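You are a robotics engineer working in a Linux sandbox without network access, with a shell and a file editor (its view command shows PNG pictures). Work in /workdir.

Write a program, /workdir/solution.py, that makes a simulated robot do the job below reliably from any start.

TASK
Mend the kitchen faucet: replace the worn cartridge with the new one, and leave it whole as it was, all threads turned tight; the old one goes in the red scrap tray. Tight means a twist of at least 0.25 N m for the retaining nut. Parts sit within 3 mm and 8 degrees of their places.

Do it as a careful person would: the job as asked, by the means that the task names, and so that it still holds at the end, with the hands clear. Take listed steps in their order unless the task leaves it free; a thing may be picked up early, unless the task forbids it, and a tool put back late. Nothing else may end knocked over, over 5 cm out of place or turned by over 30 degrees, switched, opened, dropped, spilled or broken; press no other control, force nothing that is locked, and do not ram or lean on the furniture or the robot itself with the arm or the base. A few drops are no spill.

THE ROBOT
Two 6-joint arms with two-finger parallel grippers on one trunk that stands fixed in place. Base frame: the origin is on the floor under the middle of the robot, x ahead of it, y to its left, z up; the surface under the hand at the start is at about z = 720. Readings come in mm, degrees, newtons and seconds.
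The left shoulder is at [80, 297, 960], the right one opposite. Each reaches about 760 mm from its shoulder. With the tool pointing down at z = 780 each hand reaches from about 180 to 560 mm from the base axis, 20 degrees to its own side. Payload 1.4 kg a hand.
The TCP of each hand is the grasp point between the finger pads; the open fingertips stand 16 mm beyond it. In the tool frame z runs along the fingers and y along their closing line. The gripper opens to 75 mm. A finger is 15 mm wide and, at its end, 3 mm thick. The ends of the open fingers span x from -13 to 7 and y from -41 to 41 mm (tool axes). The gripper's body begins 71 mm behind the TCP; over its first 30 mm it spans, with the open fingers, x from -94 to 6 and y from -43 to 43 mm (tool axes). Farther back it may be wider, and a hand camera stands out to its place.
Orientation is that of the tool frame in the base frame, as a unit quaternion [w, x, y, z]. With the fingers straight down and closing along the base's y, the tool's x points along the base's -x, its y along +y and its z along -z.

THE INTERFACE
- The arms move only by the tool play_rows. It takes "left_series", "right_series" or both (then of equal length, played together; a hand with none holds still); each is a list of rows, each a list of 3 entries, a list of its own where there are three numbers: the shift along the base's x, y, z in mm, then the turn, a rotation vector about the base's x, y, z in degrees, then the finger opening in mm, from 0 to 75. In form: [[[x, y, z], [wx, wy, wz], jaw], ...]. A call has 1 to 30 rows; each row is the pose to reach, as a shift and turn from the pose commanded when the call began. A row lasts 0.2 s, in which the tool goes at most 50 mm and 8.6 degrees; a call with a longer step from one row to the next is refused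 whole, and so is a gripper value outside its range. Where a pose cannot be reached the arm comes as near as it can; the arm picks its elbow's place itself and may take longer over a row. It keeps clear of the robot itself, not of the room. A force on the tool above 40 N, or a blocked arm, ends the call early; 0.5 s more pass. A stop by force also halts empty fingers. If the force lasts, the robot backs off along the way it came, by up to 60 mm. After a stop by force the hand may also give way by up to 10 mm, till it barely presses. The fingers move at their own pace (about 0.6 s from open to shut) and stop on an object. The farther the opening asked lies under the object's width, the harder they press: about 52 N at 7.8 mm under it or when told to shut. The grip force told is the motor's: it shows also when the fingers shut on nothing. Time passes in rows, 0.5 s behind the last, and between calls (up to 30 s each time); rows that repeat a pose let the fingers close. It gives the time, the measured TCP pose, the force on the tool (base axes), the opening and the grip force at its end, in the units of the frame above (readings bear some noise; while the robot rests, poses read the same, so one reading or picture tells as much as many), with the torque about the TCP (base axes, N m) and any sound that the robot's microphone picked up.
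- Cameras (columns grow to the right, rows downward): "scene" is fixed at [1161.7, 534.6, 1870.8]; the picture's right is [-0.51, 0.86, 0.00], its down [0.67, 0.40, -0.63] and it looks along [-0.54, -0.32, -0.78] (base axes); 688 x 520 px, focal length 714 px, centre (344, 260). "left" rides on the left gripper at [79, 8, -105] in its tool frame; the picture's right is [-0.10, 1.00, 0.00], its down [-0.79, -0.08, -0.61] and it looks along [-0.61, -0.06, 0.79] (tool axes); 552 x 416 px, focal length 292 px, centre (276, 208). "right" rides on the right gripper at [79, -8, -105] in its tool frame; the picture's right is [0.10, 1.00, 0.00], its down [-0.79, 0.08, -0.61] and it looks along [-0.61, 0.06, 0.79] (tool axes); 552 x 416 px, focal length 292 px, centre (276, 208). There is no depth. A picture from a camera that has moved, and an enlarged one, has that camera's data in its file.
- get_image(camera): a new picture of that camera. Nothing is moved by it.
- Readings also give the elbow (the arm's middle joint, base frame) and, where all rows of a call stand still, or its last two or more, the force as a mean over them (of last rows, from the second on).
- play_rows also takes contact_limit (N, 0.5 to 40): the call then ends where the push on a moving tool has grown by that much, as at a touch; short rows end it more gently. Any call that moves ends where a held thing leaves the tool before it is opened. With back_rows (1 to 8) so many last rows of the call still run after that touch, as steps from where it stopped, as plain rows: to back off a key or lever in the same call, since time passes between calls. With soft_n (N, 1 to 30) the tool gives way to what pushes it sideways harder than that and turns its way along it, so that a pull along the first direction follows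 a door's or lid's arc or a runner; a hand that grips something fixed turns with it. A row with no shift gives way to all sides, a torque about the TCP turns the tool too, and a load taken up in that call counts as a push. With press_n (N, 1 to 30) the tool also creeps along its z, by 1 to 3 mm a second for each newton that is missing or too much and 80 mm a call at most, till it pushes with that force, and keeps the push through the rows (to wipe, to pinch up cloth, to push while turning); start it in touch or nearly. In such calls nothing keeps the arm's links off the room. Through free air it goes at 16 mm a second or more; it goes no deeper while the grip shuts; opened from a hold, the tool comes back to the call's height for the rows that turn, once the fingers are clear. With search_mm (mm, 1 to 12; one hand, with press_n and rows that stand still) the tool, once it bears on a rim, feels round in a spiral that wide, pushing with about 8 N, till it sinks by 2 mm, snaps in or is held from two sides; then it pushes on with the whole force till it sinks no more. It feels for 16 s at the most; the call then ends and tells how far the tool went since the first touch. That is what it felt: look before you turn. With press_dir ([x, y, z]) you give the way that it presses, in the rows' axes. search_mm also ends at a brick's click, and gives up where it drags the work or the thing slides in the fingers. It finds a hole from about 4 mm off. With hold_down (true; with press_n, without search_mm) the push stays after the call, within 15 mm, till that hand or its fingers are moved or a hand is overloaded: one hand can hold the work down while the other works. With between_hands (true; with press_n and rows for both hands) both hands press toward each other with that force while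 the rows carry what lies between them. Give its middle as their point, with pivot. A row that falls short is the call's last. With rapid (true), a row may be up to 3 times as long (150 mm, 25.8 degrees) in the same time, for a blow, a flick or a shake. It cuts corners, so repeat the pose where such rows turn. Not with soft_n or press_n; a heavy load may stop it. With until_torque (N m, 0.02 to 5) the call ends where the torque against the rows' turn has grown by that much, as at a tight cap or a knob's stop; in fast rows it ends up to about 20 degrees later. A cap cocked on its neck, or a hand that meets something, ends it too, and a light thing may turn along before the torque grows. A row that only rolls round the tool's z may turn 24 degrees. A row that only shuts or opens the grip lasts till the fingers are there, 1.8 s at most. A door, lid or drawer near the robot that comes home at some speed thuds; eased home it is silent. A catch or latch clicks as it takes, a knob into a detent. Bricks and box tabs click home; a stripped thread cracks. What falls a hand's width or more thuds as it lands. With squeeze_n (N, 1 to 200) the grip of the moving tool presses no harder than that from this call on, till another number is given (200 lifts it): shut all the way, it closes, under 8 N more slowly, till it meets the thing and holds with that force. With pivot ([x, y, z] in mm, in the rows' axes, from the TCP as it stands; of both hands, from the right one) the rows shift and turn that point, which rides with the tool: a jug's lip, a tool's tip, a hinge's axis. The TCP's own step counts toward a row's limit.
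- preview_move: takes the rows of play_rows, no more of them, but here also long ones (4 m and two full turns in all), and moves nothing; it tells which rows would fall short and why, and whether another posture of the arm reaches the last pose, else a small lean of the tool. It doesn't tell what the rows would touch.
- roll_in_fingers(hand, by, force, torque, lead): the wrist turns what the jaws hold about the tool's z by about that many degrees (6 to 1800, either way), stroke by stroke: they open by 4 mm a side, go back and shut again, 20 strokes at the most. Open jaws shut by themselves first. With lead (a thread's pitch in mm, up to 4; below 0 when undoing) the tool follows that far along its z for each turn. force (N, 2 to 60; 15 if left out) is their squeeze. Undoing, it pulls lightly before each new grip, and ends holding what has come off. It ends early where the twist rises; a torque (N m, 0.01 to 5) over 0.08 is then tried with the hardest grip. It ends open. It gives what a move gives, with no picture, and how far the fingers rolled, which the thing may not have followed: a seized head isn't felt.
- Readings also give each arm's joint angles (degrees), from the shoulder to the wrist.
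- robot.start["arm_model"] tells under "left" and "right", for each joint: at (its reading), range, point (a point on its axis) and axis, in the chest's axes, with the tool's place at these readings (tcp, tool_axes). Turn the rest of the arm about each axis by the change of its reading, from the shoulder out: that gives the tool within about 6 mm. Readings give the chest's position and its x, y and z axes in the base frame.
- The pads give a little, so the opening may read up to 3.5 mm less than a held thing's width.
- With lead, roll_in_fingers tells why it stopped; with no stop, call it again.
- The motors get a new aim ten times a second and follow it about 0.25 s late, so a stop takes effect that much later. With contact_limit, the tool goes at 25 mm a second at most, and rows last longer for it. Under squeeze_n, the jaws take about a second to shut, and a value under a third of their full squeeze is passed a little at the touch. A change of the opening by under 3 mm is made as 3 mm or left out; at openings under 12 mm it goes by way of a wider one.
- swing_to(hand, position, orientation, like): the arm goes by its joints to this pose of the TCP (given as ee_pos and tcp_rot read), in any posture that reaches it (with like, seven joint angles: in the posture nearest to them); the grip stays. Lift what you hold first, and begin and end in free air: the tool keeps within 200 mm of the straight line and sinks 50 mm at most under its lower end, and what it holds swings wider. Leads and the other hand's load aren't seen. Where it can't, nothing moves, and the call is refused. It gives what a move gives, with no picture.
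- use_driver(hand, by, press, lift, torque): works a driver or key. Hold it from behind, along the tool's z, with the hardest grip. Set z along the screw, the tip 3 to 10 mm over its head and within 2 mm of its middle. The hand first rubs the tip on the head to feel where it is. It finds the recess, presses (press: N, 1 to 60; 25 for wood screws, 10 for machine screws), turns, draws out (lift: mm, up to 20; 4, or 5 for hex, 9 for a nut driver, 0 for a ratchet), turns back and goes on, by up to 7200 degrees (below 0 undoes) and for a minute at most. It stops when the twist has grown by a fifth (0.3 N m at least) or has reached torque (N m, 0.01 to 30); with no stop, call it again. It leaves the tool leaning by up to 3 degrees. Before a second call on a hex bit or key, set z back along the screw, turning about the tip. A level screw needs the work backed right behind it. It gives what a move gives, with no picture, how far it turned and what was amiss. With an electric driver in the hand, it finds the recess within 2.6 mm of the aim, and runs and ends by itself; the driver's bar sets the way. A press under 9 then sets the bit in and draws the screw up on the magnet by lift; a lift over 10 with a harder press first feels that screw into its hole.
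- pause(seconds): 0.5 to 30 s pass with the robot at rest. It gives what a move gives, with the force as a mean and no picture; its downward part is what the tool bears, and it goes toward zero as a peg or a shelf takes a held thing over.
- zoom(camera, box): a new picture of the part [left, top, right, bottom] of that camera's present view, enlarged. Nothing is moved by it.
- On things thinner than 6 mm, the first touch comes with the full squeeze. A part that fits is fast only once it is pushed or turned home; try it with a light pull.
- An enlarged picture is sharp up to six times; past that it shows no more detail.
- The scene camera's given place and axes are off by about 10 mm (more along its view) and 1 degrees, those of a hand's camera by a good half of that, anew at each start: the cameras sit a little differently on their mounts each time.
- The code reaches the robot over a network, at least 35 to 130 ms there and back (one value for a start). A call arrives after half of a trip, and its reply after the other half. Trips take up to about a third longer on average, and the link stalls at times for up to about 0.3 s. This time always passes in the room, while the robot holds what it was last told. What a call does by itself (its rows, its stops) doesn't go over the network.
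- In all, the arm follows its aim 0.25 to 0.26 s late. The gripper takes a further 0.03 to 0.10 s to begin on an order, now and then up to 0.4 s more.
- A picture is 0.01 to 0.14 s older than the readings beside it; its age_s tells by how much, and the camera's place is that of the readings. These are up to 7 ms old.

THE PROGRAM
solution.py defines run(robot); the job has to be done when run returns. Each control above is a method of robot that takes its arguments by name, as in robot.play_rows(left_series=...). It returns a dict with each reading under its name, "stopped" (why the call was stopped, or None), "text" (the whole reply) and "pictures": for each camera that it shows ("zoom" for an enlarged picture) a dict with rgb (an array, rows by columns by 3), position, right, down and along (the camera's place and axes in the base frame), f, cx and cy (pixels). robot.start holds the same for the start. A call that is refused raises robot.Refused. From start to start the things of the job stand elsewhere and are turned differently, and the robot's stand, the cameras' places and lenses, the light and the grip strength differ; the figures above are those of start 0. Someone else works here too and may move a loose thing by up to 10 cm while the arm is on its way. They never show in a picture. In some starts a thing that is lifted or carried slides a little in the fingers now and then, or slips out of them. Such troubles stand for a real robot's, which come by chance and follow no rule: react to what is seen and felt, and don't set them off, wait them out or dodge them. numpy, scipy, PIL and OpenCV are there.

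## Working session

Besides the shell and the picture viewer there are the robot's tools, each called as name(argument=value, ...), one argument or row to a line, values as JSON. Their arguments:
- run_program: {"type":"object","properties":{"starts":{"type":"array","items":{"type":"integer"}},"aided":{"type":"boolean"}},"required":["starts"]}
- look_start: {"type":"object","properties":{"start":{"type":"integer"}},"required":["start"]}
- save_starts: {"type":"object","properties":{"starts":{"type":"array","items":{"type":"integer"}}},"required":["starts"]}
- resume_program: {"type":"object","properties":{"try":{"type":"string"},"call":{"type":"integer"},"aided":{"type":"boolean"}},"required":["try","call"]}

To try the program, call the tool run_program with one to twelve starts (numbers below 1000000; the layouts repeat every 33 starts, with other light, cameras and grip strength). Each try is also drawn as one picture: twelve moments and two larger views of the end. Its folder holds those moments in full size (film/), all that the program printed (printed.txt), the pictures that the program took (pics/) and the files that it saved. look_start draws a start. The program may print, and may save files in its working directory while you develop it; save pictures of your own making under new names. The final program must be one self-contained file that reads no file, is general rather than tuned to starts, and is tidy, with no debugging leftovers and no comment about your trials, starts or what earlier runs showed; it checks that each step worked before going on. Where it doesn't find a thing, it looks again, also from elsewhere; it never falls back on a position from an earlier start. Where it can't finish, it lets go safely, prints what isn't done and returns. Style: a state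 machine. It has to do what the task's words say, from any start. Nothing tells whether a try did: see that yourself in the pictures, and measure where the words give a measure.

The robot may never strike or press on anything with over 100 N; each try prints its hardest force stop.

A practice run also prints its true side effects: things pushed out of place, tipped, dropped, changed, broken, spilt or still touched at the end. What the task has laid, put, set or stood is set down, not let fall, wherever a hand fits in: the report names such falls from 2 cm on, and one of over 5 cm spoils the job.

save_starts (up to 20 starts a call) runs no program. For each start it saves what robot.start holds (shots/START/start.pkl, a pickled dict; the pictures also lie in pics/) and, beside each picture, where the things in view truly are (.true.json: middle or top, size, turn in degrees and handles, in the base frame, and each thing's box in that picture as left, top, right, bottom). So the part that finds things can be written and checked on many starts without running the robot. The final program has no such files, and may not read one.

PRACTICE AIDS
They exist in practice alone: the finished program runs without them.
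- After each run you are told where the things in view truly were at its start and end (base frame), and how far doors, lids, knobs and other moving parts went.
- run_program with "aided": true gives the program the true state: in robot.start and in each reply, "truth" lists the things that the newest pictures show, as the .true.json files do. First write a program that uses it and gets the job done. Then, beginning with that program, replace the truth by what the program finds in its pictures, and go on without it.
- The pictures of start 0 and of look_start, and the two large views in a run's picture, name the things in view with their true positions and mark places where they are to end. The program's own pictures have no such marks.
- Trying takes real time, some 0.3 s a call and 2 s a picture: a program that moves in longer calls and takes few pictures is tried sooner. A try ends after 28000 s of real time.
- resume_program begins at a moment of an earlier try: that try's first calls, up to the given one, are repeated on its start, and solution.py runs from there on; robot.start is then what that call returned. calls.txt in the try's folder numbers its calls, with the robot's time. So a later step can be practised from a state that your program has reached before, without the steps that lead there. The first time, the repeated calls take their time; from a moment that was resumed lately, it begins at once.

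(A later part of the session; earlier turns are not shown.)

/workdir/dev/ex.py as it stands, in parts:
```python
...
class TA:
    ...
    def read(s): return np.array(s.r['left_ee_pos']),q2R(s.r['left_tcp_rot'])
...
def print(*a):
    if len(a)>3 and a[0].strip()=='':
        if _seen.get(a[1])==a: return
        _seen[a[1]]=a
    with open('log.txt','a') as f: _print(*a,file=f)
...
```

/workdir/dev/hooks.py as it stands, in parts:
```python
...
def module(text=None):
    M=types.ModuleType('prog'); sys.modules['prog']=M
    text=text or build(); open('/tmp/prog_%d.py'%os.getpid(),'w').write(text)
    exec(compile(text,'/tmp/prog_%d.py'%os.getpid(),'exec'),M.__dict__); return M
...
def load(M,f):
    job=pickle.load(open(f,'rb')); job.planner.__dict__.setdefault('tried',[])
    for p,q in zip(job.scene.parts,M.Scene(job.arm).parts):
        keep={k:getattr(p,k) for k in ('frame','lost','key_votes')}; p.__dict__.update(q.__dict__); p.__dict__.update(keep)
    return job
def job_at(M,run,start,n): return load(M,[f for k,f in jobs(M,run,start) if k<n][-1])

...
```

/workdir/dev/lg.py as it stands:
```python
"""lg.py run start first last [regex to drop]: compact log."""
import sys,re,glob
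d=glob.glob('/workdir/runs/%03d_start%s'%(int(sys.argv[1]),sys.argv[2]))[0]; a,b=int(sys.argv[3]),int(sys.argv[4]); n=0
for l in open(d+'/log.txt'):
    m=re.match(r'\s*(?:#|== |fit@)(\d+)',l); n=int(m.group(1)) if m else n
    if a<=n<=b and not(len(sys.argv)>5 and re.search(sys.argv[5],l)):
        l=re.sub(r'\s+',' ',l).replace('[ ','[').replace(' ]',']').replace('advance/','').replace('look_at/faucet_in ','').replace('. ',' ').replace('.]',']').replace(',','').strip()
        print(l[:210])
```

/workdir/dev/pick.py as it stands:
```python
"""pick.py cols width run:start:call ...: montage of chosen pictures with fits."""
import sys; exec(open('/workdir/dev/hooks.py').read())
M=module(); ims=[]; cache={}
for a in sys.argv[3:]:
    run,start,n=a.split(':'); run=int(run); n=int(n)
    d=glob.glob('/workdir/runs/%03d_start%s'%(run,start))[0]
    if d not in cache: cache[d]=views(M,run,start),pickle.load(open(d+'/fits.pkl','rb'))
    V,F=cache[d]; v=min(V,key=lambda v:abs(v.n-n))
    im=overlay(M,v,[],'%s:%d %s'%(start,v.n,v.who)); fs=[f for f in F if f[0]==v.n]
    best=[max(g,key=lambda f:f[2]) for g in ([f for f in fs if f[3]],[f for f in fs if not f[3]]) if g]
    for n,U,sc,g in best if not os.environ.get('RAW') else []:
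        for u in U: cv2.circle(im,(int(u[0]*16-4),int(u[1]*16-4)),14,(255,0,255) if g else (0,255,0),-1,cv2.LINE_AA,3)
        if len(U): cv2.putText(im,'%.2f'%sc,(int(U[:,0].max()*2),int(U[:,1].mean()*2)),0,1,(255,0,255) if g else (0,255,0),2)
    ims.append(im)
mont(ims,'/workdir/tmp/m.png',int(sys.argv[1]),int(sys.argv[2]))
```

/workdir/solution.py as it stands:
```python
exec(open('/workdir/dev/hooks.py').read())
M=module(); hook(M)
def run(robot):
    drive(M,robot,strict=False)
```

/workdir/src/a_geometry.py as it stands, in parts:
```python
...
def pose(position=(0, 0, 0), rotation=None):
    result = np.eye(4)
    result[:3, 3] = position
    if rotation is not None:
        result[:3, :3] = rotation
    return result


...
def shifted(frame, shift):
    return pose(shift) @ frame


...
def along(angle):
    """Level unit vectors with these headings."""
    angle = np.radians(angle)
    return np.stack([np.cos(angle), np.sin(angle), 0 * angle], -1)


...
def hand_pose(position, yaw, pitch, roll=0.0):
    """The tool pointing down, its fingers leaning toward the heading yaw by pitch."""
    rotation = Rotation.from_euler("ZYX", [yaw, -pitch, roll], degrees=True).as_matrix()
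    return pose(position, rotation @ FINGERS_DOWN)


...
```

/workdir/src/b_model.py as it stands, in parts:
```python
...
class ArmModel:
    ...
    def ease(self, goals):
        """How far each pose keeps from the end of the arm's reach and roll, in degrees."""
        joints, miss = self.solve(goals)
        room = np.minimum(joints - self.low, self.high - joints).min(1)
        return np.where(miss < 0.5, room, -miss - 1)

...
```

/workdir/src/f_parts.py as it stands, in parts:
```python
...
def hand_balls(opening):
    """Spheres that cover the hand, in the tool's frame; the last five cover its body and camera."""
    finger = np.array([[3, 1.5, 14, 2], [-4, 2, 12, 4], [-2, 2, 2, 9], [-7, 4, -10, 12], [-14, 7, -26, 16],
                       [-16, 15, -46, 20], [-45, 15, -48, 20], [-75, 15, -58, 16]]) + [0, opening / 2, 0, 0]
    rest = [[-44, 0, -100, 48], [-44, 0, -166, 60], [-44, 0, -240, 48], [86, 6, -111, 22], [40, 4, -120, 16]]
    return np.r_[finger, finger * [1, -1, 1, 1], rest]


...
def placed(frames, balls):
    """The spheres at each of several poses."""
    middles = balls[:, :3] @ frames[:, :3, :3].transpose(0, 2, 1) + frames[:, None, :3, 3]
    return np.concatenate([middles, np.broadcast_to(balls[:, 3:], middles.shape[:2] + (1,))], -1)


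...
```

```bash
cd /workdir; python dev/lg.py 33 35 225 262 | cut -c1-230; echo; python dev/lg.py 33 49 212 250 | cut -c1-230 | head -70; echo;  python dev/lg.py 33 74 336 352 | cut -c1-330
```

```text
#225 425s put_aside/set_down p [44.8 -200.1 60.1] [-69.1 39.4 0.2] e [-0.9 1.7 -1.2] F [1.0 -0.1 -0.3] Mz 0.02 gap 22.9
#226 428s set_down/press p [46.4 -201.6 52.4] [-69.3 39.8 0.4] e [0.8 0.1 -8.9] F [-2.7 0.5 2.5] Mz -0.06 gap 22.9
== 226 RELEASE new cartridge [cpu 55]
#227 429s release/let_go p [47 -201.9 52.8] [-69.4 40.1 0.5] e [1.4 -0.2 0.4] F [-1.2 2.2 0.2] Mz 0.01 gap 22.9
#228 430s grip/rest p [46.6 -202.7 53.5] [-69.5 40 0.5] e [1 -0.9 1.1] F [-2.0 1.6 1.0] Mz -0.01 gap 44.0
#229 432s release/back_off p [39.9 -181.9 99.6] [-69.2 39.5 0.6] e [1.7 0.8 -2.4] F [2.0 -0.6 0.1] Mz 0.02 gap 44.0
== 229 CHECK new cartridge [cpu 55]
fit@230 find/see [49.71 -206.72 1.54] [151.4 0 0.5] score 0.74 n 296
fit@230 find/see [50.1 -207.64 0.5] [151.8 -0.3 -0.1] score 0.74 n 298
fit@230 find/see [49.61 -206.48 1.74] [151.3 0.1 0.5] score 0.75 n 296
== 230 TAKE new cartridge [cpu 55]
#231 436s take p [28.9 -195.1 108.6] [-28.9 31.9 -0.3] e [-2 0.4 0.5] F [0.5 0.2 0.2] Mz 0.0 gap 44.0
fit@232 take/see [49.36 -208.58 1] [152.4 0.3 0.4] score 0.80 n 305
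fit@232 take/see [49.61 -208.75 0.63] [152.4 0.1 0.3] score 0.80 n 305
fit@232 take/see [49.06 -208.41 1.42] [152.4 0.5 0.4] score 0.80 n 305
fit@232 see/cartridge_turn [49.41 -208.6 0.98] [152.5 0.3 0.3] score 0.80 n 305
#233 440s take p [44.2 -204.3 58.7] [-27.3 32.2 -0.6] e [0.7 0.9 0.8] F [-2.2 2.2 0.9] Mz -0.01 gap 44.0
fit@234 take/see [50.15 -206.32 1.01] [152.9 0.3 0.4] score 0.71 n 292
fit@234 take/see [50.87 -206.83 0.37] [152.6 0 0.5] score 0.68 n 293
fit@234 take/see [49.98 -206.24 1.13] [152.8 0.3 0.4] score 0.70 n 292
#235 442s take/settle p [46.9 -204.1 55.9] [-27.1 32.5 -0.5] e [1.3 -0.5 0.6] F [-2.9 1.6 0.6] Mz -0.02 gap 44.0
#236 443s take/settle p [45.2 -202.8 53.5] [-26.9 32 -0.4] e [-0.4 0.8 -1.9] F [-1.1 1.0 -1.4] Mz -0.02 gap 44.0
#237 444s take/settle p [47.5 -204.8 57.7] [-26.9 32.7 -0.5] e [1.8 -1.2 2.4] F [-2.9 0.6 0.8] Mz -0.01 gap 44.0
#238 445s take/settle p [43.8 -202.8 51.7] [-27 31.8 -0.4] e [-1.8 0.8 -3.7] F [0.8 -0.5 -0.1] Mz -0.01 gap 44.0
#239 447s grip/rest p [46.3 -204 56.1] [-26.7 32.2 -0.7] e [0.6 -0.4 0.7] F [0.1 0.6 1.2] Mz -0.01 gap 0.0
!! TROUBLE Trouble('the fingers have not got the new cartridge')
== 239 RECOVER new cartridge [cpu 58]
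#240 449s grip/rest p [44.8 -203.1 53.1] [-26.7 32.1 -0.7] e [-0.8 0.5 -2.3] F [3.0 -1.5 -0.6] Mz 0.01 gap 44.0
#241 450s recover/back_off p [29.5 -194.6 103.9] [-26.8 31.9 -0.6] e [-1.1 0.8 -3.6] F [-1.8 1.6 -0.8] Mz 0.0 gap 44.0
== 241 CHECK new cartridge [cpu 58]
fit@242 find/see [60.94 -202.14 2.3] [152.9 0.3 0.5] score 0.09 n 313
fit@242 find/see [64.66 -207.37 -0.58] [152.9 0.2 0.5] score 0.11 n 303
fit@242 find/see [65.25 -210.42 8.1] [153 0.2 0.1] score 0.11 n 313
#243 454s find/overlook p [-73.7 -115.1 208.8] [-32.3 19.9 0.3] e [0.5 0.7 -1.8] F [1.6 -0.6 0.9] Mz 0.03 gap 44.0
fit@245 find/see [54.81 -223.3 3.51] [152.9 0.4 0.6] score 0.05 n 304
fit@245 find/see [56.57 -216.74 -1.04] [152.7 0.3 0.4] score 0.05 n 303
fit@245 find/see [69.23 -205.33 7.57] [152.9 0.3 0.5] score 0.07 n 309
#246 456s spotted/overlook p [-13.5 -138.2 195.4] [-30.8 29.6 -0.1] e [-2.6 1.4 -0.4] F [-1.2 0.6 -0.9] Mz 0.03 gap 44.0
fit@248 spotted/identify [144.03 -249.91 -0.11] [32.1 0.1 0.1] score 0.74 n 285
fit@248 spotted/identify [142.23 -248.91 1.46] [36.2 0.2 -0.2] score 0.77 n 285
fit@248 spotted/identify [127.22 -240.57 20.77] [-77.8 90 -46.8] score 0.33 n 157
fit@248 spotted/identify [129.65 -241.88 21.5] [-141.3 89.9 -110.1] score 0.33 n 156
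fit@248 spotted/identify [134.74 -244.03 7.69] [-34 67.5 -2] score 0.42 n 170
fit@249 spotted/see [141.77 -248.65 1.93] [36.2 0.2 -0.4] score 0.77 n 285
fit@249 spotted/see [144.08 -250.06 -0.23] [35.9 0.2 0.1] score 0.76 n 286
fit@249 spotted/see [140.91 -248.07 2.74] [36.3 0.2 -0.6] score 0.77 n 285
fit@249 see/cartridge_turn [141.73 -248.6 2.04] [36.1 0.2 -0.5] score 0.77 n 285
== 249 TAKE new cartridge [cpu 64]
#250 465s take p [110.8 -227.4 93.2] [-32.7 60.2 -1] e [-0.5 0.2 -0.1] F [-0.8 0.6 0.7] Mz 0.02 gap 44.0
fit@251 take/see [139.69 -251.2 3.52] [125.4 0.6 0.2] score 0.71 n 261
fit@251 take/see [143.16 -253.42 2.31] [125.2 0.4 -0.1] score 0.65 n 263
fit@251 take/see [138.88 -250.65 3.74] [125.6 0.6 0.3] score 0.71 n 260
#252 468s take p [131.8 -244.3 58] [-33.8 60.8 -1] e [1.8 -0.3 2.5] F [-4.6 3.2 0.9] Mz 0.01 gap 44.0
fit@253 take/see [138.65 -251.77 3.61] [125.4 0.7 0.1] score 0.66 n 228
fit@253 take/see [138.9 -251.96 3.63] [125.3 0.8 0] score 0.66 n 228
fit@253 take/see [138.85 -251.93 3.62] [125.4 0.7 0.1] score 0.66 n 228
#254 470s take/settle p [132.8 -246.4 56.7] [-33.7 60.9 -1.2] e [1.9 -0.3 2.7] F [-2.2 1.5 0.8] Mz 0.0 gap 44.0
#255 471s take/settle p [128.4 -245.5 48.3] [-34.3 60.1 -0.4] e [-2.5 0.6 -5.9] F [-0.7 0.6 -0.5] Mz -0.01 gap 44.0
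#256 472s take/settle p [131 -246.3 53.9] [-34.2 60.6 -0.4] e [0.1 -0.2 -0.2] F [-0.7 0.7 -0.3] Mz 0.0 gap 44.0
#257 474s grip/rest p [131.6 -246 55] [-34.2 60.7 -0.6] e [0.7 0.1 0.9] F [-0.8 0.3 -1.1] Mz -0.02 gap 22.9
== 257 LIFT new cartridge [cpu 66]
#258 475s lift p [130.2 -245.8 75.8] [-34.4 60.5 -0.4] e [-0.7 0.3 -2.8] F [3.1 -3.1 -0.6] Mz 0.03 gap 22.9
fit@259 lift/see_held [136.9 -250.82 25.45] [125.3 0.2 -0.2] score 0.69 n 200
== 259 MOUNT new cartridge [cpu 66]
== 259 PUT_ASIDE new cartridge [cpu 66]
#260 479s put_aside p [92.8 -202.2 95.5] [-49.3 55.8 -0.3] e [0 1.6 1] F [-2.0 0.3 -0.5] Mz 0.0 gap 22.9
fit@262 set_down/see_held [94.99 -205.6 44.55] [110.5 -4.3 1.4] score 0.70 n 190

fit@212 scrap/see [-154.89 -153.13 1.4] [176.9 -0 1.1] score 0.63 n 79
fit@212 scrap/see [-153.4 -153.91 -1.82] [177 0.3 0.8] score 0.76 n 81
fit@212 scrap/see [-154.15 -151.91 5.14] [177 -0 0.8] score 0.44 n 80
#213 396s scrap p [-153 -151.5 109.6] [-70.2 11.9 -0.2] e [0.6 1.6 -0.5] F [0.2 0.2 -0.5] Mz 0.02 gap 22.8
fit@214 set_down/see_held [-153.7 -152.22 53.8] [39.7 -0 0.1] score 0.66 n 229
#215 399s scrap/set_down p [-153.8 -153.4 71.9] [-70.2 12 -0.1] e [-0.3 -0.2 -0.3] F [-1.4 0.2 -0.7] Mz -0.03 gap 22.8
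#216 402s set_down/press p [-154.1 -153.4 61.9] [-70.2 12.2 -0.1] e [-0.5 -0.2 -10.4] F [-0.7 1.1 -0.1] Mz 0.0 gap 22.8
== 216 RELEASE worn cartridge [cpu 50]
#217 403s release/let_go p [-154 -153.9 62.6] [-70.2 12.2 -0.1] e [-0.4 -0.7 0.7] F [0.7 -0.8 -0.2] Mz 0.0 gap 22.8
#218 404s grip/rest p [-154 -153.9 62.5] [-70.2 12.1 -0] e [-0.4 -0.7 0.6] F [0.3 0.2 0.3] Mz -0.01 gap 43.8
#219 406s release/back_off p [-157.1 -146.6 118.4] [-70.2 12 -0.1] e [-1.4 0.3 0.3] F [-0.4 -0.1 0.1] Mz -0.04 gap 43.8
== 219 CHECK worn cartridge [cpu 50]
fit@220 find/see [-153.17 -153.3 6.03] [39.5 0.7 -0.4] score 0.79 n 286
fit@220 find/see [-153.1 -153.79 4.67] [39.1 0.6 -0] score 0.79 n 286
fit@220 find/see [-153.22 -153.03 6.66] [39.6 0.8 -0.5] score 0.79 n 285
fit@220 see/cartridge_turn [-153.19 -153.32 6.14] [39.4 0.8 -0.4] score 0.79 n 286
== 220 NEXT_STEP worn cartridge [cpu 52]
== 220 TAKE new cartridge [cpu 52]
!! TROUBLE Trouble('the hand cannot get at the new cartridge')
== 220 RECOVER new cartridge [cpu 52]
#221 409s grip/rest p [-156.9 -146.7 118.8] [-70.2 12 -0.1] e [-1.2 0.2 0.6] F [-0.1 0.2 -1.0] Mz 0.0 gap 43.8
#222 411s recover/back_off p [-158.7 -141.7 173.9] [-70.1 11.8 -0.1] e [-0.9 -1.1 -0.6] F [0.8 -0.1 -0.4] Mz 0.03 gap 43.8
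== 222 CHECK new cartridge [cpu 52]
fit@223 find/see [194.13 -182.21 -1.34] [112.7 -0.6 0.3] score 0.53 n 25
fit@223 find/see [198.08 -183.88 -4.14] [112.6 -0.6 0.3] score 0.56 n 25
fit@223 find/see [189.9 -180.5 1.69] [112.6 -0.6 0.3] score 0.52 n 25
#224 414s find/overlook p [-2.4 -66 222.8] [-30.5 29.9 0] e [-0.9 -1.9 1.3] F [0.5 0.4 0.0] Mz 0.01 gap 43.8
fit@226 find/see [197.81 -184.92 -0.38] [112.2 -0.5 0.2] score 0.83 n 303
fit@226 find/see [199.97 -186.31 -2.61] [111.5 -1 0.6] score 0.79 n 303
fit@226 find/see [195.18 -183.16 2.32] [112.6 0.1 -0.2] score 0.85 n 303
fit@226 see/cartridge_turn [197.78 -184.91 -0.29] [112 -0.4 0.2] score 0.83 n 303
== 226 TAKE new cartridge [cpu 54]
#227 418s take p [167.2 -167.3 95.8] [-27.8 59.5 -0.1] e [1.4 0.8 4.3] F [-0.3 -0.1 0.1] Mz 0.0 gap 43.8
fit@228 take/see [199.29 -182.82 2.09] [111.3 -0.5 0.2] score 0.72 n 264
fit@228 take/see [205.3 -185.73 -0] [111.6 -0.7 -0.2] score 0.53 n 280
fit@228 take/see [197.92 -181.76 2.76] [112.3 0.1 -0.1] score 0.75 n 266
#229 422s take p [189.2 -178.3 55.4] [-28.3 59.8 -0.2] e [-0.2 -0.8 1.1] F [-3.5 1.6 0.5] Mz 0.06 gap 43.8
fit@230 take/see [198.5 -183.52 2.8] [111.5 -0.3 0.4] score 0.53 n 160
fit@230 take/see [198.84 -183.72 2.82] [111.5 -0.3 0.4] score 0.53 n 162
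fit@230 take/see [198.22 -183.37 2.79] [111.5 -0.3 0.5] score 0.52 n 159
#231 424s take/settle p [189.9 -180 54.9] [-28.3 59.8 -0.2] e [-1 -0.7 1.4] F [-1.6 1.5 1.2] Mz 0.04 gap 43.8
#232 425s take/settle p [190.1 -179.8 53.7] [-28.3 59.8 -0.2] e [-0.8 -0.5 0.2] F [0.6 -0.4 0.2] Mz -0.01 gap 43.8
#233 427s grip/rest p [190.8 -180.1 54.4] [-28.2 60.1 -0.2] e [-0 -0.9 0.9] F [-1.8 1.6 1.0] Mz -0.02 gap 22.8
== 233 LIFT new cartridge [cpu 56]
#234 428s lift p [190 -178.6 72.9] [-28.4 59.1 0] e [-1 0.7 -6.2] F [0.9 -1.4 -1.1] Mz -0.04 gap 22.8
fit@235 lift/see_held [196.83 -182.84 21.78] [111.4 -0.2 -0.1] score 0.57 n 175
fit@235 lift/see_held [196.82 -182.78 21.77] [111.4 -0.2 -0.1] score 0.57 n 175
fit@235 lift/see_held [196.81 -182.8 21.77] [111.4 -0.2 -0.1] score 0.57 n 175
== 235 MOUNT new cartridge [cpu 57]
== 235 PUT_ASIDE new cartridge [cpu 57]
#236 433s put_aside p [71.9 -172.1 93] [-29.7 54.2 -0.2] e [-3.6 1 -3.1] F [-1.0 0.3 0.9] Mz -0.03 gap 22.8
fit@238 set_down/see_held [75.53 -174.84 41.17] [109.6 -3.9 3] score 0.54 n 162
fit@238 set_down/see_held [75.57 -174.85 41.18] [109.6 -3.9 3] score 0.54 n 162
fit@238 set_down/see_held [75.61 -174.9 41.17] [109.6 -3.8 3] score 0.54 n 162
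#239 437s put_aside/set_down p [73.8 -173.5 61.1] [-29.4 54.7 -0.4] e [-1.6 -0.5 -1.9] F [-0.2 1.0 1.4] Mz 0.0 gap 22.8
#240 440s set_down/press p [78.4 -176.6 55.2] [-29.2 56.2 -0.6] e [3.1 -3.7 -8] F [-0.5 0.1 2.6] Mz -0.02 gap 22.8
== 240 RELEASE new cartridge [cpu 58]
#241 440s release/let_go p [78.9 -175.9 55.8] [-29.1 56.4 -0.7] e [3.6 -3 0.6] F [1.2 -1.6 1.4] Mz 0.02 gap 22.8
#242 442s grip/rest p [77.6 -174.9 54.4] [-29.1 55.9 -0.5] e [2.3 -2 -0.8] F [-0.5 -0.4 0.0] Mz 0.0 gap 43.8
#243 444s release/back_off p [54.1 -160.9 94.5] [-29.3 55.3 -0.4] e [1.6 -1.2 -3.9] F [0.6 0.4 0.4] Mz 0.01 gap 43.8
== 243 CHECK new cartridge [cpu 58]
fit@244 find/see [82.78 -181.6 2.48] [110.6 -2.2 1.5] score 0.67 n 279
fit@244 find/see [83.6 -182.32 2.03] [110.2 -2.4 1.8] score 0.60 n 279
fit@244 find/see [77.68 -178.86 3.86] [109.6 -2.1 2.1] score 0.61 n 269
== 244 TAKE new cartridge [cpu 59]
#245 447s take p [63.3 -173.4 107] [-29.5 33.5 0.6] e [-1.1 -1.6 -1.5] F [0.0 0.5 0.9] Mz -0.02 gap 43.8
fit@246 take/see [81.86 -179.43 1.51] [111.9 -2.1 1.4] score 0.74 n 298
fit@246 take/see [83.34 -180.44 -0.49] [111.4 -2.1 1.4] score 0.72 n 298
fit@246 take/see [79.69 -178.5 3.78] [111.4 -1.8 1.6] score 0.66 n 298
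fit@246 see/cartridge_turn [81.9 -179.46 1.49] [112 -2.1 1.4] score 0.75 n 298

#336 643s regrip/let_go p [-3.6 -1.3 105.3] [32.4 23.9 0.3] e [0 -0.1 0.1] F [-2.1 1.5 0.7] Mz -0.05 gap 48.5
#337 644s grip/rest p [-2.7 -1.2 105.2] [32.6 24 0.1] e [0.9 0 0] F [-1.3 0.1 0.3] Mz 0.0 gap 69.3
#338 646s tighten/regrip p [-0.5 -0.7 108.2] [33 20.8 -0.2] e [1.9 0.9 1.3] F [-2.8 0.2 0.2] Mz 0.0 gap 69.3
#339 646s regrip/settle p [-1.5 -1.5 107.5] [32.8 20.1 -0.1] e [0.9 -0 0.7] F [0.5 -0.7 0.4] Mz 0.02 gap 69.3
#340 648s grip/rest p [-3 -0.8 107] [32.6 19.6 0.4] e [-0.6 0.7 0.2] F [-3.2 1.7 0.0] Mz 0.0 gap 48.5
#341 650s tighten p [-2.9 -0 107.1] [32.6 20.1 -0] e [-0.5 1.4 0.3] F [3.6 -1.7 3.3] Mz 0.35 gap 48.5
#342 651s tighten p [-2.8 0.2 107] [32.1 20.1 -0.2] e [-0.3 1.6 0.2] F [1.9 -3.8 3.4] Mz 0.64 gap 48.5
== 342 RELEASE nut [cpu 70]
#343 652s release/let_go p [-2.8 0.1 107] [32.1 20.1 -0.2] e [-0.3 1.5 0] F [0.6 -3.2 2.7] Mz 0.64 gap 48.5
#344 653s grip/rest p [-2.6 0.3 107.1] [32.3 20.3 -0] e [-0.1 1.7 0.1] F [0.1 0.1 -0.1] Mz 0.0 gap 69.3 left hand out of reach approached as far as the arm can: row 1 (row 1: the arm can't take that pose from t
!! TROUBLE Trouble('the arm cannot get where it should')
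== 344 RECOVER nut [cpu 70]
#345 655s grip/rest p [-2.6 0.3 107.1] [32.3 20.3 -0] e [0 0 0] F [-0.6 0.2 -0.4] Mz 0.02 gap 69.3
#346 656s recover/back_off p [-13.2 -7.2 158.8] [31.7 20 0.2] e [-1.2 -1.6 -3.3] F [0.2 0.0 -1.0] Mz 0.02 gap 69.3
== 346 CHECK nut [cpu 70]
fit@347 group [-0.42 -0.54 0.28] [0.3 0.1 0.3] score 0.79 n 298
fit@347 find/see [-0.22 0.22 80.37] [31.7 -0.4 -0.3] score 0.68 n 259
== 347 NEXT_STEP nut [cpu 73]
== 347 TAKE limit ring [cpu 73]
#348 662s take p [-15.2 142.7 76.5] [0.1 19.9 0.1] e [-0.6 -0.9 0.3] F [0.0 0.6 1.5] Mz 0.02 gap 57.4
fit@349 take/see [-0.26 144.29 -1.46] [110.2 0 -0.1] score 0.90 n 193
fit@349 take/see [0.22 144.24 -2.01] [110.2 0.2 -0.3] score 0.89 n 193
fit@349 take/see [-4.08 145.14 3.21] [110.2 -0.4 0.3] score 0.57 n 193
#350 666s take p [-5.6 143.5 21.8] [0.1 19.9 0.2] e [-1.5 -0.8 0.6] F [-1.5 -0.1 -0.2] Mz -0.01 gap 57.4
fit@351 take/see [0.13 145.4 -1.9] [110.2 0.2 -0.2] score 0.81 n 163
fit@351 take/see [0.85 145.36 -2.44] [110.2 0.4 -0.5] score 0.79 n 167
fit@351 take/see [-0.77 145.52 -1.22] [110.2 0.2 0.2] score 0.79 n 159
#352 667s take/settle p [-4.3 144.9 18.1] [0.3 19.9 -0.1] e [-1.5 -0.6 0.2] F [-1.3 0.0 0.5] Mz 0.04 gap 57.4
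```

```bash
cd /workdir; grep -h "out of reach" runs/03*/log.txt | cut -c1-700 | sed 's/  */ /g' | head; grep -n "^ *34[34]" runs/033_start74/calls.txt | cut -c1-400; ls shots; python - <<'X'
import json,glob,numpy as np
rows=[]
for d in sorted(glob.glob('/workdir/shots/*'),key=lambda d:int(d.split('/')[-1])):
    T={}
    for f in glob.glob(d+'/**/*.true.json',recursive=True):
        j=json.load(open(f)); j=j if isinstance(j,list) else j.get('things',j)
        for t in j: T[t['name']]=t
    g=lambda n:np.array(T[n].get('middle',[np.nan]*3))[:2] if n in T else np.array([np.nan]*2)
    F,c,t,l=g('dome cover'),g('new cartridge'),g('scrap tray'),g('faucet leaflet')
    print(d.split('/')[-1],F,'new',c,c-F,'r %.0f'%np.linalg.norm(c-F),'L %.0f R %.0f'%(np.linalg.norm(c-[80,297]),np.linalg.norm(c-[80,-297])),'tray',t-F,'leaf',l-F)
X
```

```text
!! TROUBLE Trouble('a place is out of reach')
!! TROUBLE Trouble('a place is out of reach')
!! TROUBLE Trouble('a place is out of reach')
!! TROUBLE Trouble('a place is out of reach')
!! TROUBLE Trouble('a place is out of reach')
!! TROUBLE Trouble('a place is out of reach')
!! TROUBLE Trouble('a place is out of reach')
!! TROUBLE Trouble('a place is out of reach')
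!! TROUBLE Trouble('a place is out of reach')
!! TROUBLE Trouble('a place is out of reach')
343:343 651.9 s play_rows
344:344 653.3 s play_rows
0
1
10
11
12
13
14
15
16
17
18
19
2
3
33
34
35
36
37
38
39
4
40
41
42
43
44
45
46
47
48
49
5
50
51
52
6
66
67
68
69
7
70
71
72
73
74
75
76
77
78
79
8
80
81
82
83
84
85
9
0 [nan nan] new [nan nan] [nan nan] r nan L nan R nan tray [nan nan] leaf [nan nan]
1 [nan nan] new [nan nan] [nan nan] r nan L nan R nan tray [nan nan] leaf [nan nan]
2 [nan nan] new [nan nan] [nan nan] r nan L nan R nan tray [nan nan] leaf [nan nan]
3 [nan nan] new [nan nan] [nan nan] r nan L nan R nan tray [nan nan] leaf [nan nan]
4 [nan nan] new [nan nan] [nan nan] r nan L nan R nan tray [nan nan] leaf [nan nan]
5 [nan nan] new [nan nan] [nan nan] r nan L nan R nan tray [nan nan] leaf [nan nan]
6 [nan nan] new [nan nan] [nan nan] r nan L nan R nan tray [nan nan] leaf [nan nan]
7 [nan nan] new [nan nan] [nan nan] r nan L nan R nan tray [nan nan] leaf [nan nan]
8 [nan nan] new [nan nan] [nan nan] r nan L nan R nan tray [nan nan] leaf [nan nan]
9 [nan nan] new [nan nan] [nan nan] r nan L nan R nan tray [nan nan] leaf [nan nan]
10 [nan nan] new [nan nan] [nan nan] r nan L nan R nan tray [nan nan] leaf [nan nan]
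11 [nan nan] new [nan nan] [nan nan] r nan L nan R nan tray [nan nan] leaf [nan nan]
12 [nan nan] new [nan nan] [nan nan] r nan L nan R nan tray [nan nan] leaf [nan nan]
13 [nan nan] new [nan nan] [nan nan] r nan L nan R nan tray [nan nan] leaf [nan nan]
14 [nan nan] new [nan nan] [nan nan] r nan L nan R nan tray [nan nan] leaf [nan nan]
15 [nan nan] new [nan nan] [nan nan] r nan L nan R nan tray [nan nan] leaf [nan nan]
16 [nan nan] new [nan nan] [nan nan] r nan L nan R nan tray [nan nan] leaf [nan nan]
17 [nan nan] new [nan nan] [nan nan] r nan L nan R nan tray [nan nan] leaf [nan nan]
18 [nan nan] new [nan nan] [nan nan] r nan L nan R nan tray [nan nan] leaf [nan nan]
19 [nan nan] new [nan nan] [nan nan] r nan L nan R nan tray [nan nan] leaf [nan nan]
33 [nan nan] new [nan nan] [nan nan] r nan L nan R nan tray [nan nan] leaf [nan nan]
34 [nan nan] new [nan nan] [nan nan] r nan L nan R nan tray [nan nan] leaf [nan nan]
35 [nan nan] new [nan nan] [nan nan] r nan L nan R nan tray [nan nan] leaf [nan nan]
36 [nan nan] new [nan nan] [nan nan] r nan L nan R nan tray [nan nan] leaf [nan nan]
37 [nan nan] new [nan nan] [nan nan] r nan L nan R nan tray [nan nan] leaf [nan nan]
38 [nan nan] new [nan nan] [nan nan] r nan L nan R nan tray [nan nan] leaf [nan nan]
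39 [nan nan] new [nan nan] [nan nan] r nan L nan R nan tray [nan nan] leaf [nan nan]
40 [nan nan] new [nan nan] [nan nan] r nan L nan R nan tray [nan nan] leaf [nan nan]
41 [nan nan] new [nan nan] [nan nan] r nan L nan R nan tray [nan nan] leaf [nan nan]
42 [nan nan] new [nan nan] [nan nan] r nan L nan R nan tray [nan nan] leaf [nan nan]
43 [nan nan] new [nan nan] [nan nan] r nan L nan R nan tray [nan nan] leaf [nan nan]
44 [nan nan] new [nan nan] [nan nan] r nan L nan R nan tray [nan nan] leaf [nan nan]
45 [nan nan] new [nan nan] [nan nan] r nan L nan R nan tray [nan nan] leaf [nan nan]
46 [nan nan] new [nan nan] [nan nan] r nan L nan R nan tray [nan nan] leaf [nan nan]
47 [nan nan] new [nan nan] [nan nan] r nan L nan R nan tray [nan nan] leaf [nan nan]
48 [nan nan] new [nan nan] [nan nan] r nan L nan R nan tray [nan nan] leaf [nan nan]
49 [nan nan] new [nan nan] [nan nan] r nan L nan R nan tray [nan nan] leaf [nan nan]
50 [nan nan] new [nan nan] [nan nan] r nan L nan R nan tray [nan nan] leaf [nan nan]
51 [nan nan] new [nan nan] [nan nan] r nan L nan R nan tray [nan nan] leaf [nan nan]
52 [nan nan] new [nan nan] [nan nan] r nan L nan R nan tray [nan nan] leaf [nan nan]
66 [nan nan] new [nan nan] [nan nan] r nan L nan R nan tray [nan nan] leaf [nan nan]
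67 [nan nan] new [nan nan] [nan nan] r nan L nan R nan tray [nan nan] leaf [nan nan]
68 [nan nan] new [nan nan] [nan nan] r nan L nan R nan tray [nan nan] leaf [nan nan]
69 [nan nan] new [nan nan] [nan nan] r nan L nan R nan tray [nan nan] leaf [nan nan]
70 [nan nan] new [nan nan] [nan nan] r nan L nan R nan tray [nan nan] leaf [nan nan]
71 [nan nan] new [nan nan] [nan nan] r nan L nan R nan tray [nan nan] leaf [nan nan]
72 [nan nan] new [nan nan] [nan nan] r nan L nan R nan tray [nan nan] leaf [nan nan]
73 [nan nan] new [nan nan] [nan nan] r nan L nan R nan tray [nan nan] leaf [nan nan]
74 [nan nan] new [nan nan] [nan nan] r nan L nan R nan tray [nan nan] leaf [nan nan]
75 [nan nan] new [nan nan] [nan nan] r nan L nan R nan tray [nan nan] leaf [nan nan]
76 [nan nan] new [nan nan] [nan nan] r nan L nan R nan tray [nan nan] leaf [nan nan]
77 [nan nan] new [nan nan] [nan nan] r nan L nan R nan tray [nan nan] leaf [nan nan]
78 [nan nan] new [nan nan] [nan nan] r nan L nan R nan tray [nan nan] leaf [nan nan]
79 [nan nan] new [nan nan] [nan nan] r nan L nan R nan tray [nan nan] leaf [nan nan]
80 [nan nan] new [nan nan] [nan nan] r nan L nan R nan tray [nan nan] leaf [nan nan]
81 [nan nan] new [nan nan] [nan nan] r nan L nan R nan tray [nan nan] leaf [nan nan]
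82 [nan nan] new [nan nan] [nan nan] r nan L nan R nan tray [nan nan] leaf [nan nan]
83 [nan nan] new [nan nan] [nan nan] r nan L nan R nan tray [nan nan] leaf [nan nan]
84 [nan nan] new [nan nan] [nan nan] r nan L nan R nan tray [nan nan] leaf [nan nan]
85 [nan nan] new [nan nan] [nan nan] r nan L nan R nan tray [nan nan] leaf [nan nan]
```

```bash
cd /workdir; python dev/pick.py 3 600 33:11:293 33:11:295 33:11:299 33:49:226 33:49:230 33:35:253
```

```text
(no output)
```

View /workdir/tmp/m.png

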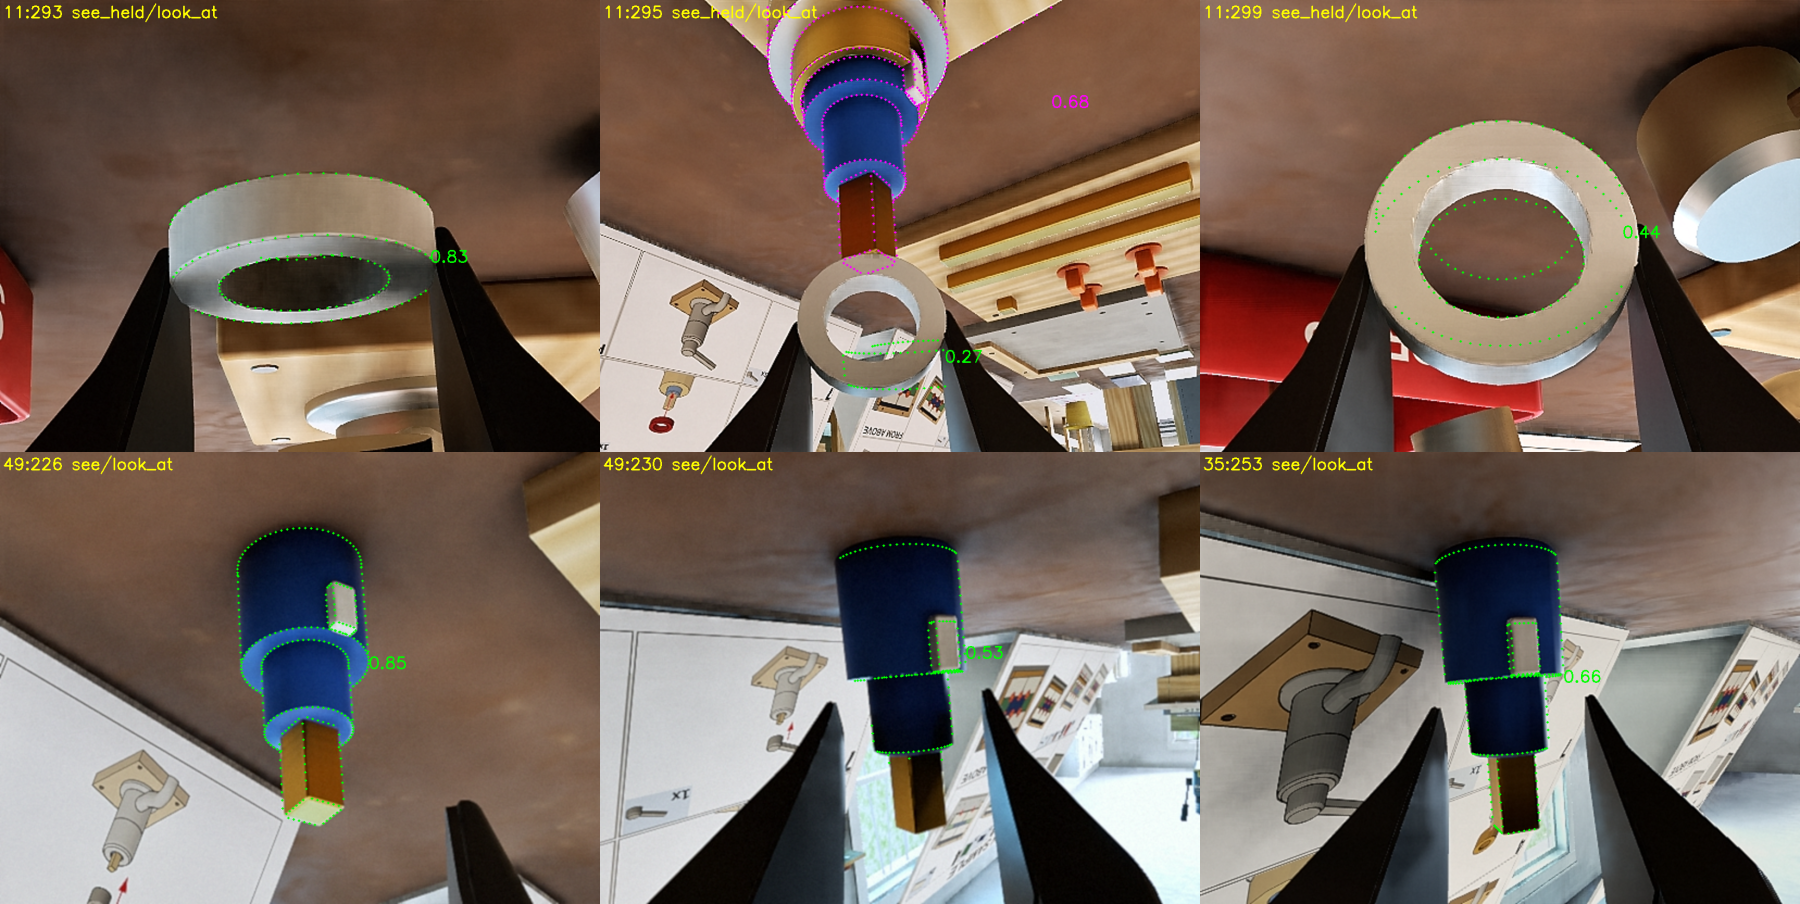

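```bash
cd /workdir; grep -h "hand out of reach" runs/0[23]*/log.txt | cut -c1-900 | sed 's/  */ /g' | tail -4; ls shots/0 shots/0/pics; python - <<'X'
import json,glob,numpy as np
f=glob.glob('/workdir/shots/0/**/*.true.json',recursive=True)+glob.glob('/workdir/pics/*.true.json'); print(len(f),f[:3]); print(open(f[0]).read()[:600])
X
```

```text
#253 439s give_up/put_aside p [ 97.5 152.6 112.2] [46.8 46.8 17.9] e [214.1 77.3 13.7] F [0.7, 1.1, -1.3] Mz -0.01 gap 22.4 left hand out of reach, approached as far as the arm can: row 1 (row 1: joint 4 at its end (1 is at the shoulder); short by 6.0 mm and 1.0 degrees)
#254 439s advance/give_up p [ 98.5 148.5 109.7] [47.1 47.6 17.4] e [211.1 81.5 76.7] F [1.4, -0.1, 0.0] Mz -0.02 gap 22.8 left hand out of reach, approached as far as the arm can: row 1 (row 1: joint 4 at its end (1 is at the shoulder); short by 9.0 mm and 1.0 degrees)
#256 442s advance/give_up p [ 97.2 148.9 109.4] [46.4 47.7 18.3] e [203.5 90. -37. ] F [0.0, 0.3, -0.7] Mz 0.03 gap 42.5 left hand out of reach, approached as far as the arm can: row 1 (row 1: joint 4 at its end (1 is at the shoulder); short by 23.0 mm and 1.0 degrees)
#344 653s grip/rest p [ -2.6 0.3 107.1] [32.3 20.3 -0. ] e [-0.1 1.7 0.1] F [0.1, 0.1, -0.1] Mz 0.0 gap 69.3 left hand out of reach, approached as far as the arm can: row 1 (row 1: the arm can't take that pose from this posture; short by 0.0 mm and 3.0 degrees)
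shots/0:
pics
start.pkl

shots/0/pics:
000_left.json
000_left.png
000_left.true.json
000_right.json
000_right.png
000_right.true.json
000_scene.json
000_scene.png
000_scene.true.json
3 ['/workdir/shots/0/pics/000_scene.true.json', '/workdir/shots/0/pics/000_right.true.json', '/workdir/shots/0/pics/000_left.true.json']
{"time_s": 0.0, "things": [{"name": "new cartridge", "centre": [425.0, 233.0, 760.0], "size": [35.0, 38.0, 80.0], "yaw": 15.0, "tilt": 0, "foot_top_z": [720.0, 800.0], "box": [383, 297, 403, 331]}, {"name": "dome cover", "centre": [480.0, 120.0, 817.0], "size": [56.0, 56.0, 45.0], "yaw": 180.0, "tilt": 0, "foot_top_z": [794.0, 839.0], "box": [314, 273, 344, 307]}, {"name": "lever handle", "centre": [480.0, 156.0, 857.0], "size": [36.0, 108.0, 33.0], "yaw": 180.0, "tilt": 3, "foot_top_z": [837.0, 876.0], "box": [319, 264, 373, 296]}, {"name": "red scrap tray", "top": [330.0, -30.0, 724.0], "siz
```

```bash
cd /workdir; python - <<'X'
import json,glob,numpy as np
np.set_printoptions(suppress=True)
for d in sorted(glob.glob('/workdir/shots/*'),key=lambda d:(int(d.split('/')[-1])%33,int(d.split('/')[-1]))):
    T={}
    for f in glob.glob(d+'/pics/*.true.json'):
        for t in json.load(open(f))['things']: T[t['name']]=t
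    g=lambda n:np.array(T[n].get('centre',[np.nan]*3))[:2] if n in T else np.array([np.nan]*2)
    F,c,t,l=g('dome cover'),g('new cartridge'),g('scrap tray'),g('faucet leaflet')
    print(d.split('/')[-1],F,'new',c,c-F,'r %.0f'%np.linalg.norm(c-F),'L %.0f R %.0f'%(np.linalg.norm(c-[80,297]),np.linalg.norm(c-[80,-297])),'tray',t-F,'leaf',l-F)
X
```

```text
0 [480. 120.] new [425. 233.] [-55. 113.] r 126 L 351 R 632 tray [-150. -150.] leaf [ 152. -262.]
33 [480. 120.] new [425. 233.] [-55. 113.] r 126 L 351 R 632 tray [-150. -150.] leaf [ 152. -262.]
66 [480. 120.] new [425. 233.] [-55. 113.] r 126 L 351 R 632 tray [-150. -150.] leaf [ 152. -262.]
1 [430. 120.] new [424.  -4.] [  -6. -124.] r 124 L 457 R 452 tray [-150. -150.] leaf [ 142. -357.]
34 [430. 120.] new [424.  -4.] [  -6. -124.] r 124 L 457 R 452 tray [-150. -150.] leaf [ 142. -357.]
67 [430. 120.] new [424.  -4.] [  -6. -124.] r 124 L 457 R 452 tray [-150. -150.] leaf [ 142. -357.]
2 [530. 170.] new [654.  59.] [ 124. -111.] r 166 L 621 R 675 tray [-150. -150.] leaf [  97. -360.]
35 [530. 170.] new [654.  59.] [ 124. -111.] r 166 L 621 R 675 tray [-150. -150.] leaf [  97. -359.]
68 [530. 170.] new [654.  59.] [ 124. -111.] r 166 L 621 R 675 tray [-150. -150.] leaf [  97. -360.]
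3 [530. 220.] new [698.  76.] [ 168. -144.] r 221 L 656 R 722 tray [-150. -150.] leaf [ 132. -336.]
36 [530. 220.] new [698.  76.] [ 168. -144.] r 221 L 656 R 722 tray [-150. -150.] leaf [ 132. -336.]
69 [530. 220.] new [698.  76.] [ 168. -144.] r 221 L 656 R 722 tray [-150. -150.] leaf [ 132. -336.]
4 [430. 120.] new [471. -42.] [  41. -162.] r 167 L 517 R 467 tray [-150. -150.] leaf [ 113. -351.]
37 [430. 120.] new [471. -42.] [  41. -162.] r 167 L 517 R 467 tray [-150. -150.] leaf [ 113. -351.]
70 [430. 120.] new [471. -42.] [  41. -162.] r 167 L 517 R 467 tray [-150. -150.] leaf [ 113. -351.]
5 [430. 120.] new [512.  29.] [ 82. -91.] r 122 L 508 R 541 tray [-150. -150.] leaf [ 166. -395.]
38 [430. 120.] new [512.  29.] [ 82. -91.] r 122 L 508 R 541 tray [-150. -150.] leaf [ 166. -395.]
71 [430. 120.] new [512.  29.] [ 82. -91.] r 122 L 508 R 541 tray [-150. -150.] leaf [nan nan]
6 [530. 220.] new [669. 116.] [ 139. -104.] r 174 L 616 R 719 tray [-150. -150.] leaf [ 139. -336.]
39 [530. 220.] new [669. 116.] [ 139. -104.] r 174 L 616 R 719 tray [-150. -150.] leaf [ 139. -336.]
72 [530. 220.] new [669. 116.] [ 139. -104.] r 174 L 616 R 719 tray [-150. -150.] leaf [ 139. -336.]
7 [530. 170.] new [641.  63.] [ 111. -107.] r 154 L 608 R 667 tray [-150. -150.] leaf [  -5. -340.]
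40 [530. 170.] new [641.  63.] [ 111. -107.] r 154 L 608 R 667 tray [-150. -150.] leaf [  -5. -340.]
73 [530. 170.] new [641.  63.] [ 111. -107.] r 154 L 608 R 667 tray [-150. -150.] leaf [  -5. -340.]
8 [530. 120.] new [491. -35.] [ -39. -155.] r 160 L 528 R 487 tray [-150. -150.] leaf [  30. -326.]
41 [530. 120.] new [491. -35.] [ -39. -155.] r 160 L 528 R 487 tray [-150. -150.] leaf [  30. -326.]
74 [530. 120.] new [491. -35.] [ -39. -155.] r 160 L 528 R 487 tray [-150. -150.] leaf [  30. -326.]
9 [430. 120.] new [510. -19.] [  80. -139.] r 160 L 534 R 512 tray [-150. -150.] leaf [ 159. -343.]
42 [430. 120.] new [510. -19.] [  80. -139.] r 160 L 534 R 512 tray [-150. -150.] leaf [ 159. -343.]
75 [430. 120.] new [510. -19.] [  80. -139.] r 160 L 534 R 512 tray [-150. -150.] leaf [ 159. -343.]
10 [430. 120.] new [560.   4.] [ 130. -116.] r 174 L 562 R 567 tray [-150. -150.] leaf [ 156. -343.]
43 [430. 120.] new [560.   4.] [ 130. -116.] r 174 L 562 R 567 tray [-150. -150.] leaf [ 156. -343.]
76 [430. 120.] new [560.   4.] [ 130. -116.] r 174 L 562 R 567 tray [-150. -150.] leaf [ 156. -343.]
11 [530.  70.] new [506. -81.] [ -24. -151.] r 153 L 570 R 478 tray [-150. -150.] leaf [ 163. -355.]
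44 [530.  70.] new [506. -81.] [ -24. -151.] r 153 L 570 R 478 tray [-150. -150.] leaf [ 163. -355.]
77 [530.  70.] new [506. -81.] [ -24. -151.] r 153 L 570 R 478 tray [-150. -150.] leaf [nan nan]
12 [430. 170.] new [600.   0.] [ 170. -170.] r 240 L 599 R 599 tray [-150. -150.] leaf [  -8. -348.]
45 [430. 170.] new [600.   0.] [ 170. -170.] r 240 L 599 R 599 tray [-150. -150.] leaf [  -8. -348.]
78 [430. 170.] new [600.   1.] [ 170. -169.] r 240 L 598 R 599 tray [-150. -150.] leaf [  -8. -348.]
13 [480.  70.] new [ 601. -100.] [ 121. -170.] r 209 L 655 R 557 tray [ -19. -137.] leaf [  83. -345.]
46 [480.  70.] new [ 601. -100.] [ 121. -170.] r 209 L 655 R 557 tray [ -19. -137.] leaf [  83. -345.]
79 [480.  70.] new [ 601. -100.] [ 121. -170.] r 209 L 655 R 557 tray [ -19. -137.] leaf [  83. -345.]
14 [430. 120.] new [624. -56.] [ 194. -176.] r 262 L 648 R 595 tray [  31. -145.] leaf [ 101. -356.]
47 [430. 120.] new [624. -56.] [ 194. -176.] r 262 L 648 R 595 tray [  31. -145.] leaf [ 101. -356.]
80 [430. 120.] new [624. -56.] [ 194. -176.] r 262 L 648 R 595 tray [  31. -145.] leaf [ 101. -356.]
15 [480. 120.] new [591.  16.] [ 111. -104.] r 152 L 583 R 599 tray [-150. -150.] leaf [  88. -380.]
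48 [480. 120.] new [591.  15.] [ 111. -105.] r 153 L 584 R 599 tray [-150. -150.] leaf [  88. -380.]
81 [480. 120.] new [591.  15.] [ 111. -105.] r 153 L 584 R 599 tray [-150. -150.] leaf [  88. -380.]
16 [480. 120.] new [675. -60.] [ 195. -180.] r 265 L 694 R 640 tray [-150. -150.] leaf [  98. -359.]
49 [480. 120.] new [675. -59.] [ 195. -179.] r 265 L 693 R 641 tray [-150. -150.] leaf [  99. -359.]
82 [480. 120.] new [675. -59.] [ 195. -179.] r 265 L 693 R 641 tray [-150. -150.] leaf [  99. -359.]
17 [430. 170.] new [330. 268.] [-100.   98.] r 140 L 252 R 618 tray [-150. -150.] leaf [  70. -337.]
50 [430. 170.] new [330. 268.] [-100.   98.] r 140 L 252 R 618 tray [-150. -150.] leaf [  70. -337.]
83 [430. 170.] new [330. 268.] [-100.   98.] r 140 L 252 R 618 tray [-150. -150.] leaf [  70. -337.]
18 [480. 120.] new [522. -88.] [  42. -208.] r 212 L 586 R 489 tray [-150. -150.] leaf [  85. -355.]
51 [480. 120.] new [522. -88.] [  42. -208.] r 212 L 586 R 489 tray [-150. -150.] leaf [  85. -355.]
84 [480. 120.] new [522. -88.] [  42. -208.] r 212 L 586 R 489 tray [-150. -150.] leaf [  85. -355.]
19 [480. 120.] new [619.  76.] [139. -44.] r 146 L 583 R 655 tray [  47. -158.] leaf [ 124. -365.]
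52 [480. 120.] new [619.  76.] [139. -44.] r 146 L 583 R 655 tray [  47. -158.] leaf [ 124. -365.]
85 [480. 120.] new [619.  76.] [139. -44.] r 146 L 583 R 655 tray [  47. -158.] leaf [ 124. -365.]
```

```bash
cd /workdir; cat > tmp/reach.py <<'X'
exec(open('/workdir/dev/hooks.py').read())
M=module(); globals().update({k:v for k,v in M.__dict__.items() if not k.startswith('__')})
job=job_at(M,33,49,221); m=job.arm.model; print(m.low,m.high,m.fitted)
st=pickle.load(open('/workdir/shots/49/start.pkl','rb')); print(st['arm_model']['left']['range']); print(np.array(st['arm_model']['left']['point']),st['arm_model']['left']['tcp'],st['arm_model']['left']['at'])
print(np.array(st['arm_model']['right']['axis']),np.array(st['arm_model']['left']['axis']),st['arm_model']['right']['range'])
sh=m.shoulder; d=along(-32.)
for z in (45,68):
  for pitch in (40,50,60,65,70,75,80,85):
    R=np.arange(640,780,2.)
    T=np.array([shifted(hand_pose(sh*[1,1,0]+r*d+z*UP,-32,pitch),0*UP)@pose(-PAD) for r in R])
    e=m.ease(T); B=placed(T,hand_balls(44)); h=(B[...,2]-B[...,3])
    print(z,pitch,'ease>4',R[e>4].max(initial=0),'ease>0',R[e>0].max(initial=0),'low body %.0f fingers %.0f'%(h[0,-5:].min(),h[0,:-5].min()))
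X
python tmp/reach.py
```

```text
[-146.  -86.   21.  -86.    4. -116.] [171. 116. 173.  86. 176. 116.] [488.53 120.71 717.48  -0.1   -0.19  -0.17  -2.52   0.58   2.16  -0.    -0.01   0.15   0.15   0.08   0.01  -4.16   7.13   6.68  -0.36  -0.39  -0.01]
[[-148.0, 173.0], [-88.0, 118.0], [0.0, 0.0], [2.0, 175.0], [-88.0, 88.0], [2.0, 178.0], [-118.0, 118.0]]
[[ 60.  300.  -40.9]
 [ 78.1 291.5   0. ]
 [ 78.1 291.5   0. ]
 [103.1 279.7 262.5]
 [329.7 172.9 292. ]
 [365.5 156.  218.1]
 [329.8 172.9 182.7]] [285.8, 173.0, 51.7] [25.24, 6.01, 0.01, 91.04, 82.91, 90.0, 24.96]
[[ 0.    0.    1.  ]
 [-0.7   0.71  0.  ]
 [ 0.    0.    0.  ]
 [-0.7   0.71  0.  ]
 [-0.7   0.71  0.  ]
 [-0.71 -0.7   0.  ]
 [ 0.   -0.01 -1.  ]] [[ 0.    0.   -1.  ]
 [ 0.43  0.9   0.  ]
 [ 0.    0.    0.  ]
 [ 0.43  0.9   0.  ]
 [ 0.43  0.9   0.  ]
 [ 0.9  -0.43  0.  ]
 [-0.    0.    1.  ]] [[-148.0, 173.0], [-88.0, 118.0], [0.0, 0.0], [2.0, 175.0], [-88.0, 88.0], [2.0, 178.0], [-118.0, 118.0]]
45 40 ease>4 658.0 ease>0 660.0 low body 62 fingers 39
45 50 ease>4 696.0 ease>0 696.0 low body 36 fingers 40
45 60 ease>4 726.0 ease>0 728.0 low body 10 fingers 40
45 65 ease>4 738.0 ease>0 740.0 low body -2 fingers 40
45 70 ease>4 748.0 ease>0 750.0 low body -15 fingers 40
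45 75 ease>4 754.0 ease>0 756.0 low body -28 fingers 40
45 80 ease>4 760.0 ease>0 760.0 low body -40 fingers 41
45 85 ease>4 760.0 ease>0 762.0 low body -51 fingers 40
68 40 ease>4 656.0 ease>0 658.0 low body 85 fingers 62
68 50 ease>4 696.0 ease>0 696.0 low body 59 fingers 63
68 60 ease>4 726.0 ease>0 728.0 low body 33 fingers 63
68 65 ease>4 740.0 ease>0 742.0 low body 21 fingers 63
68 70 ease>4 750.0 ease>0 752.0 low body 8 fingers 63
68 75 ease>4 758.0 ease>0 760.0 low body -5 fingers 63
68 80 ease>4 764.0 ease>0 766.0 low body -17 fingers 64
68 85 ease>4 766.0 ease>0 768.0 low body -28 fingers 63
```

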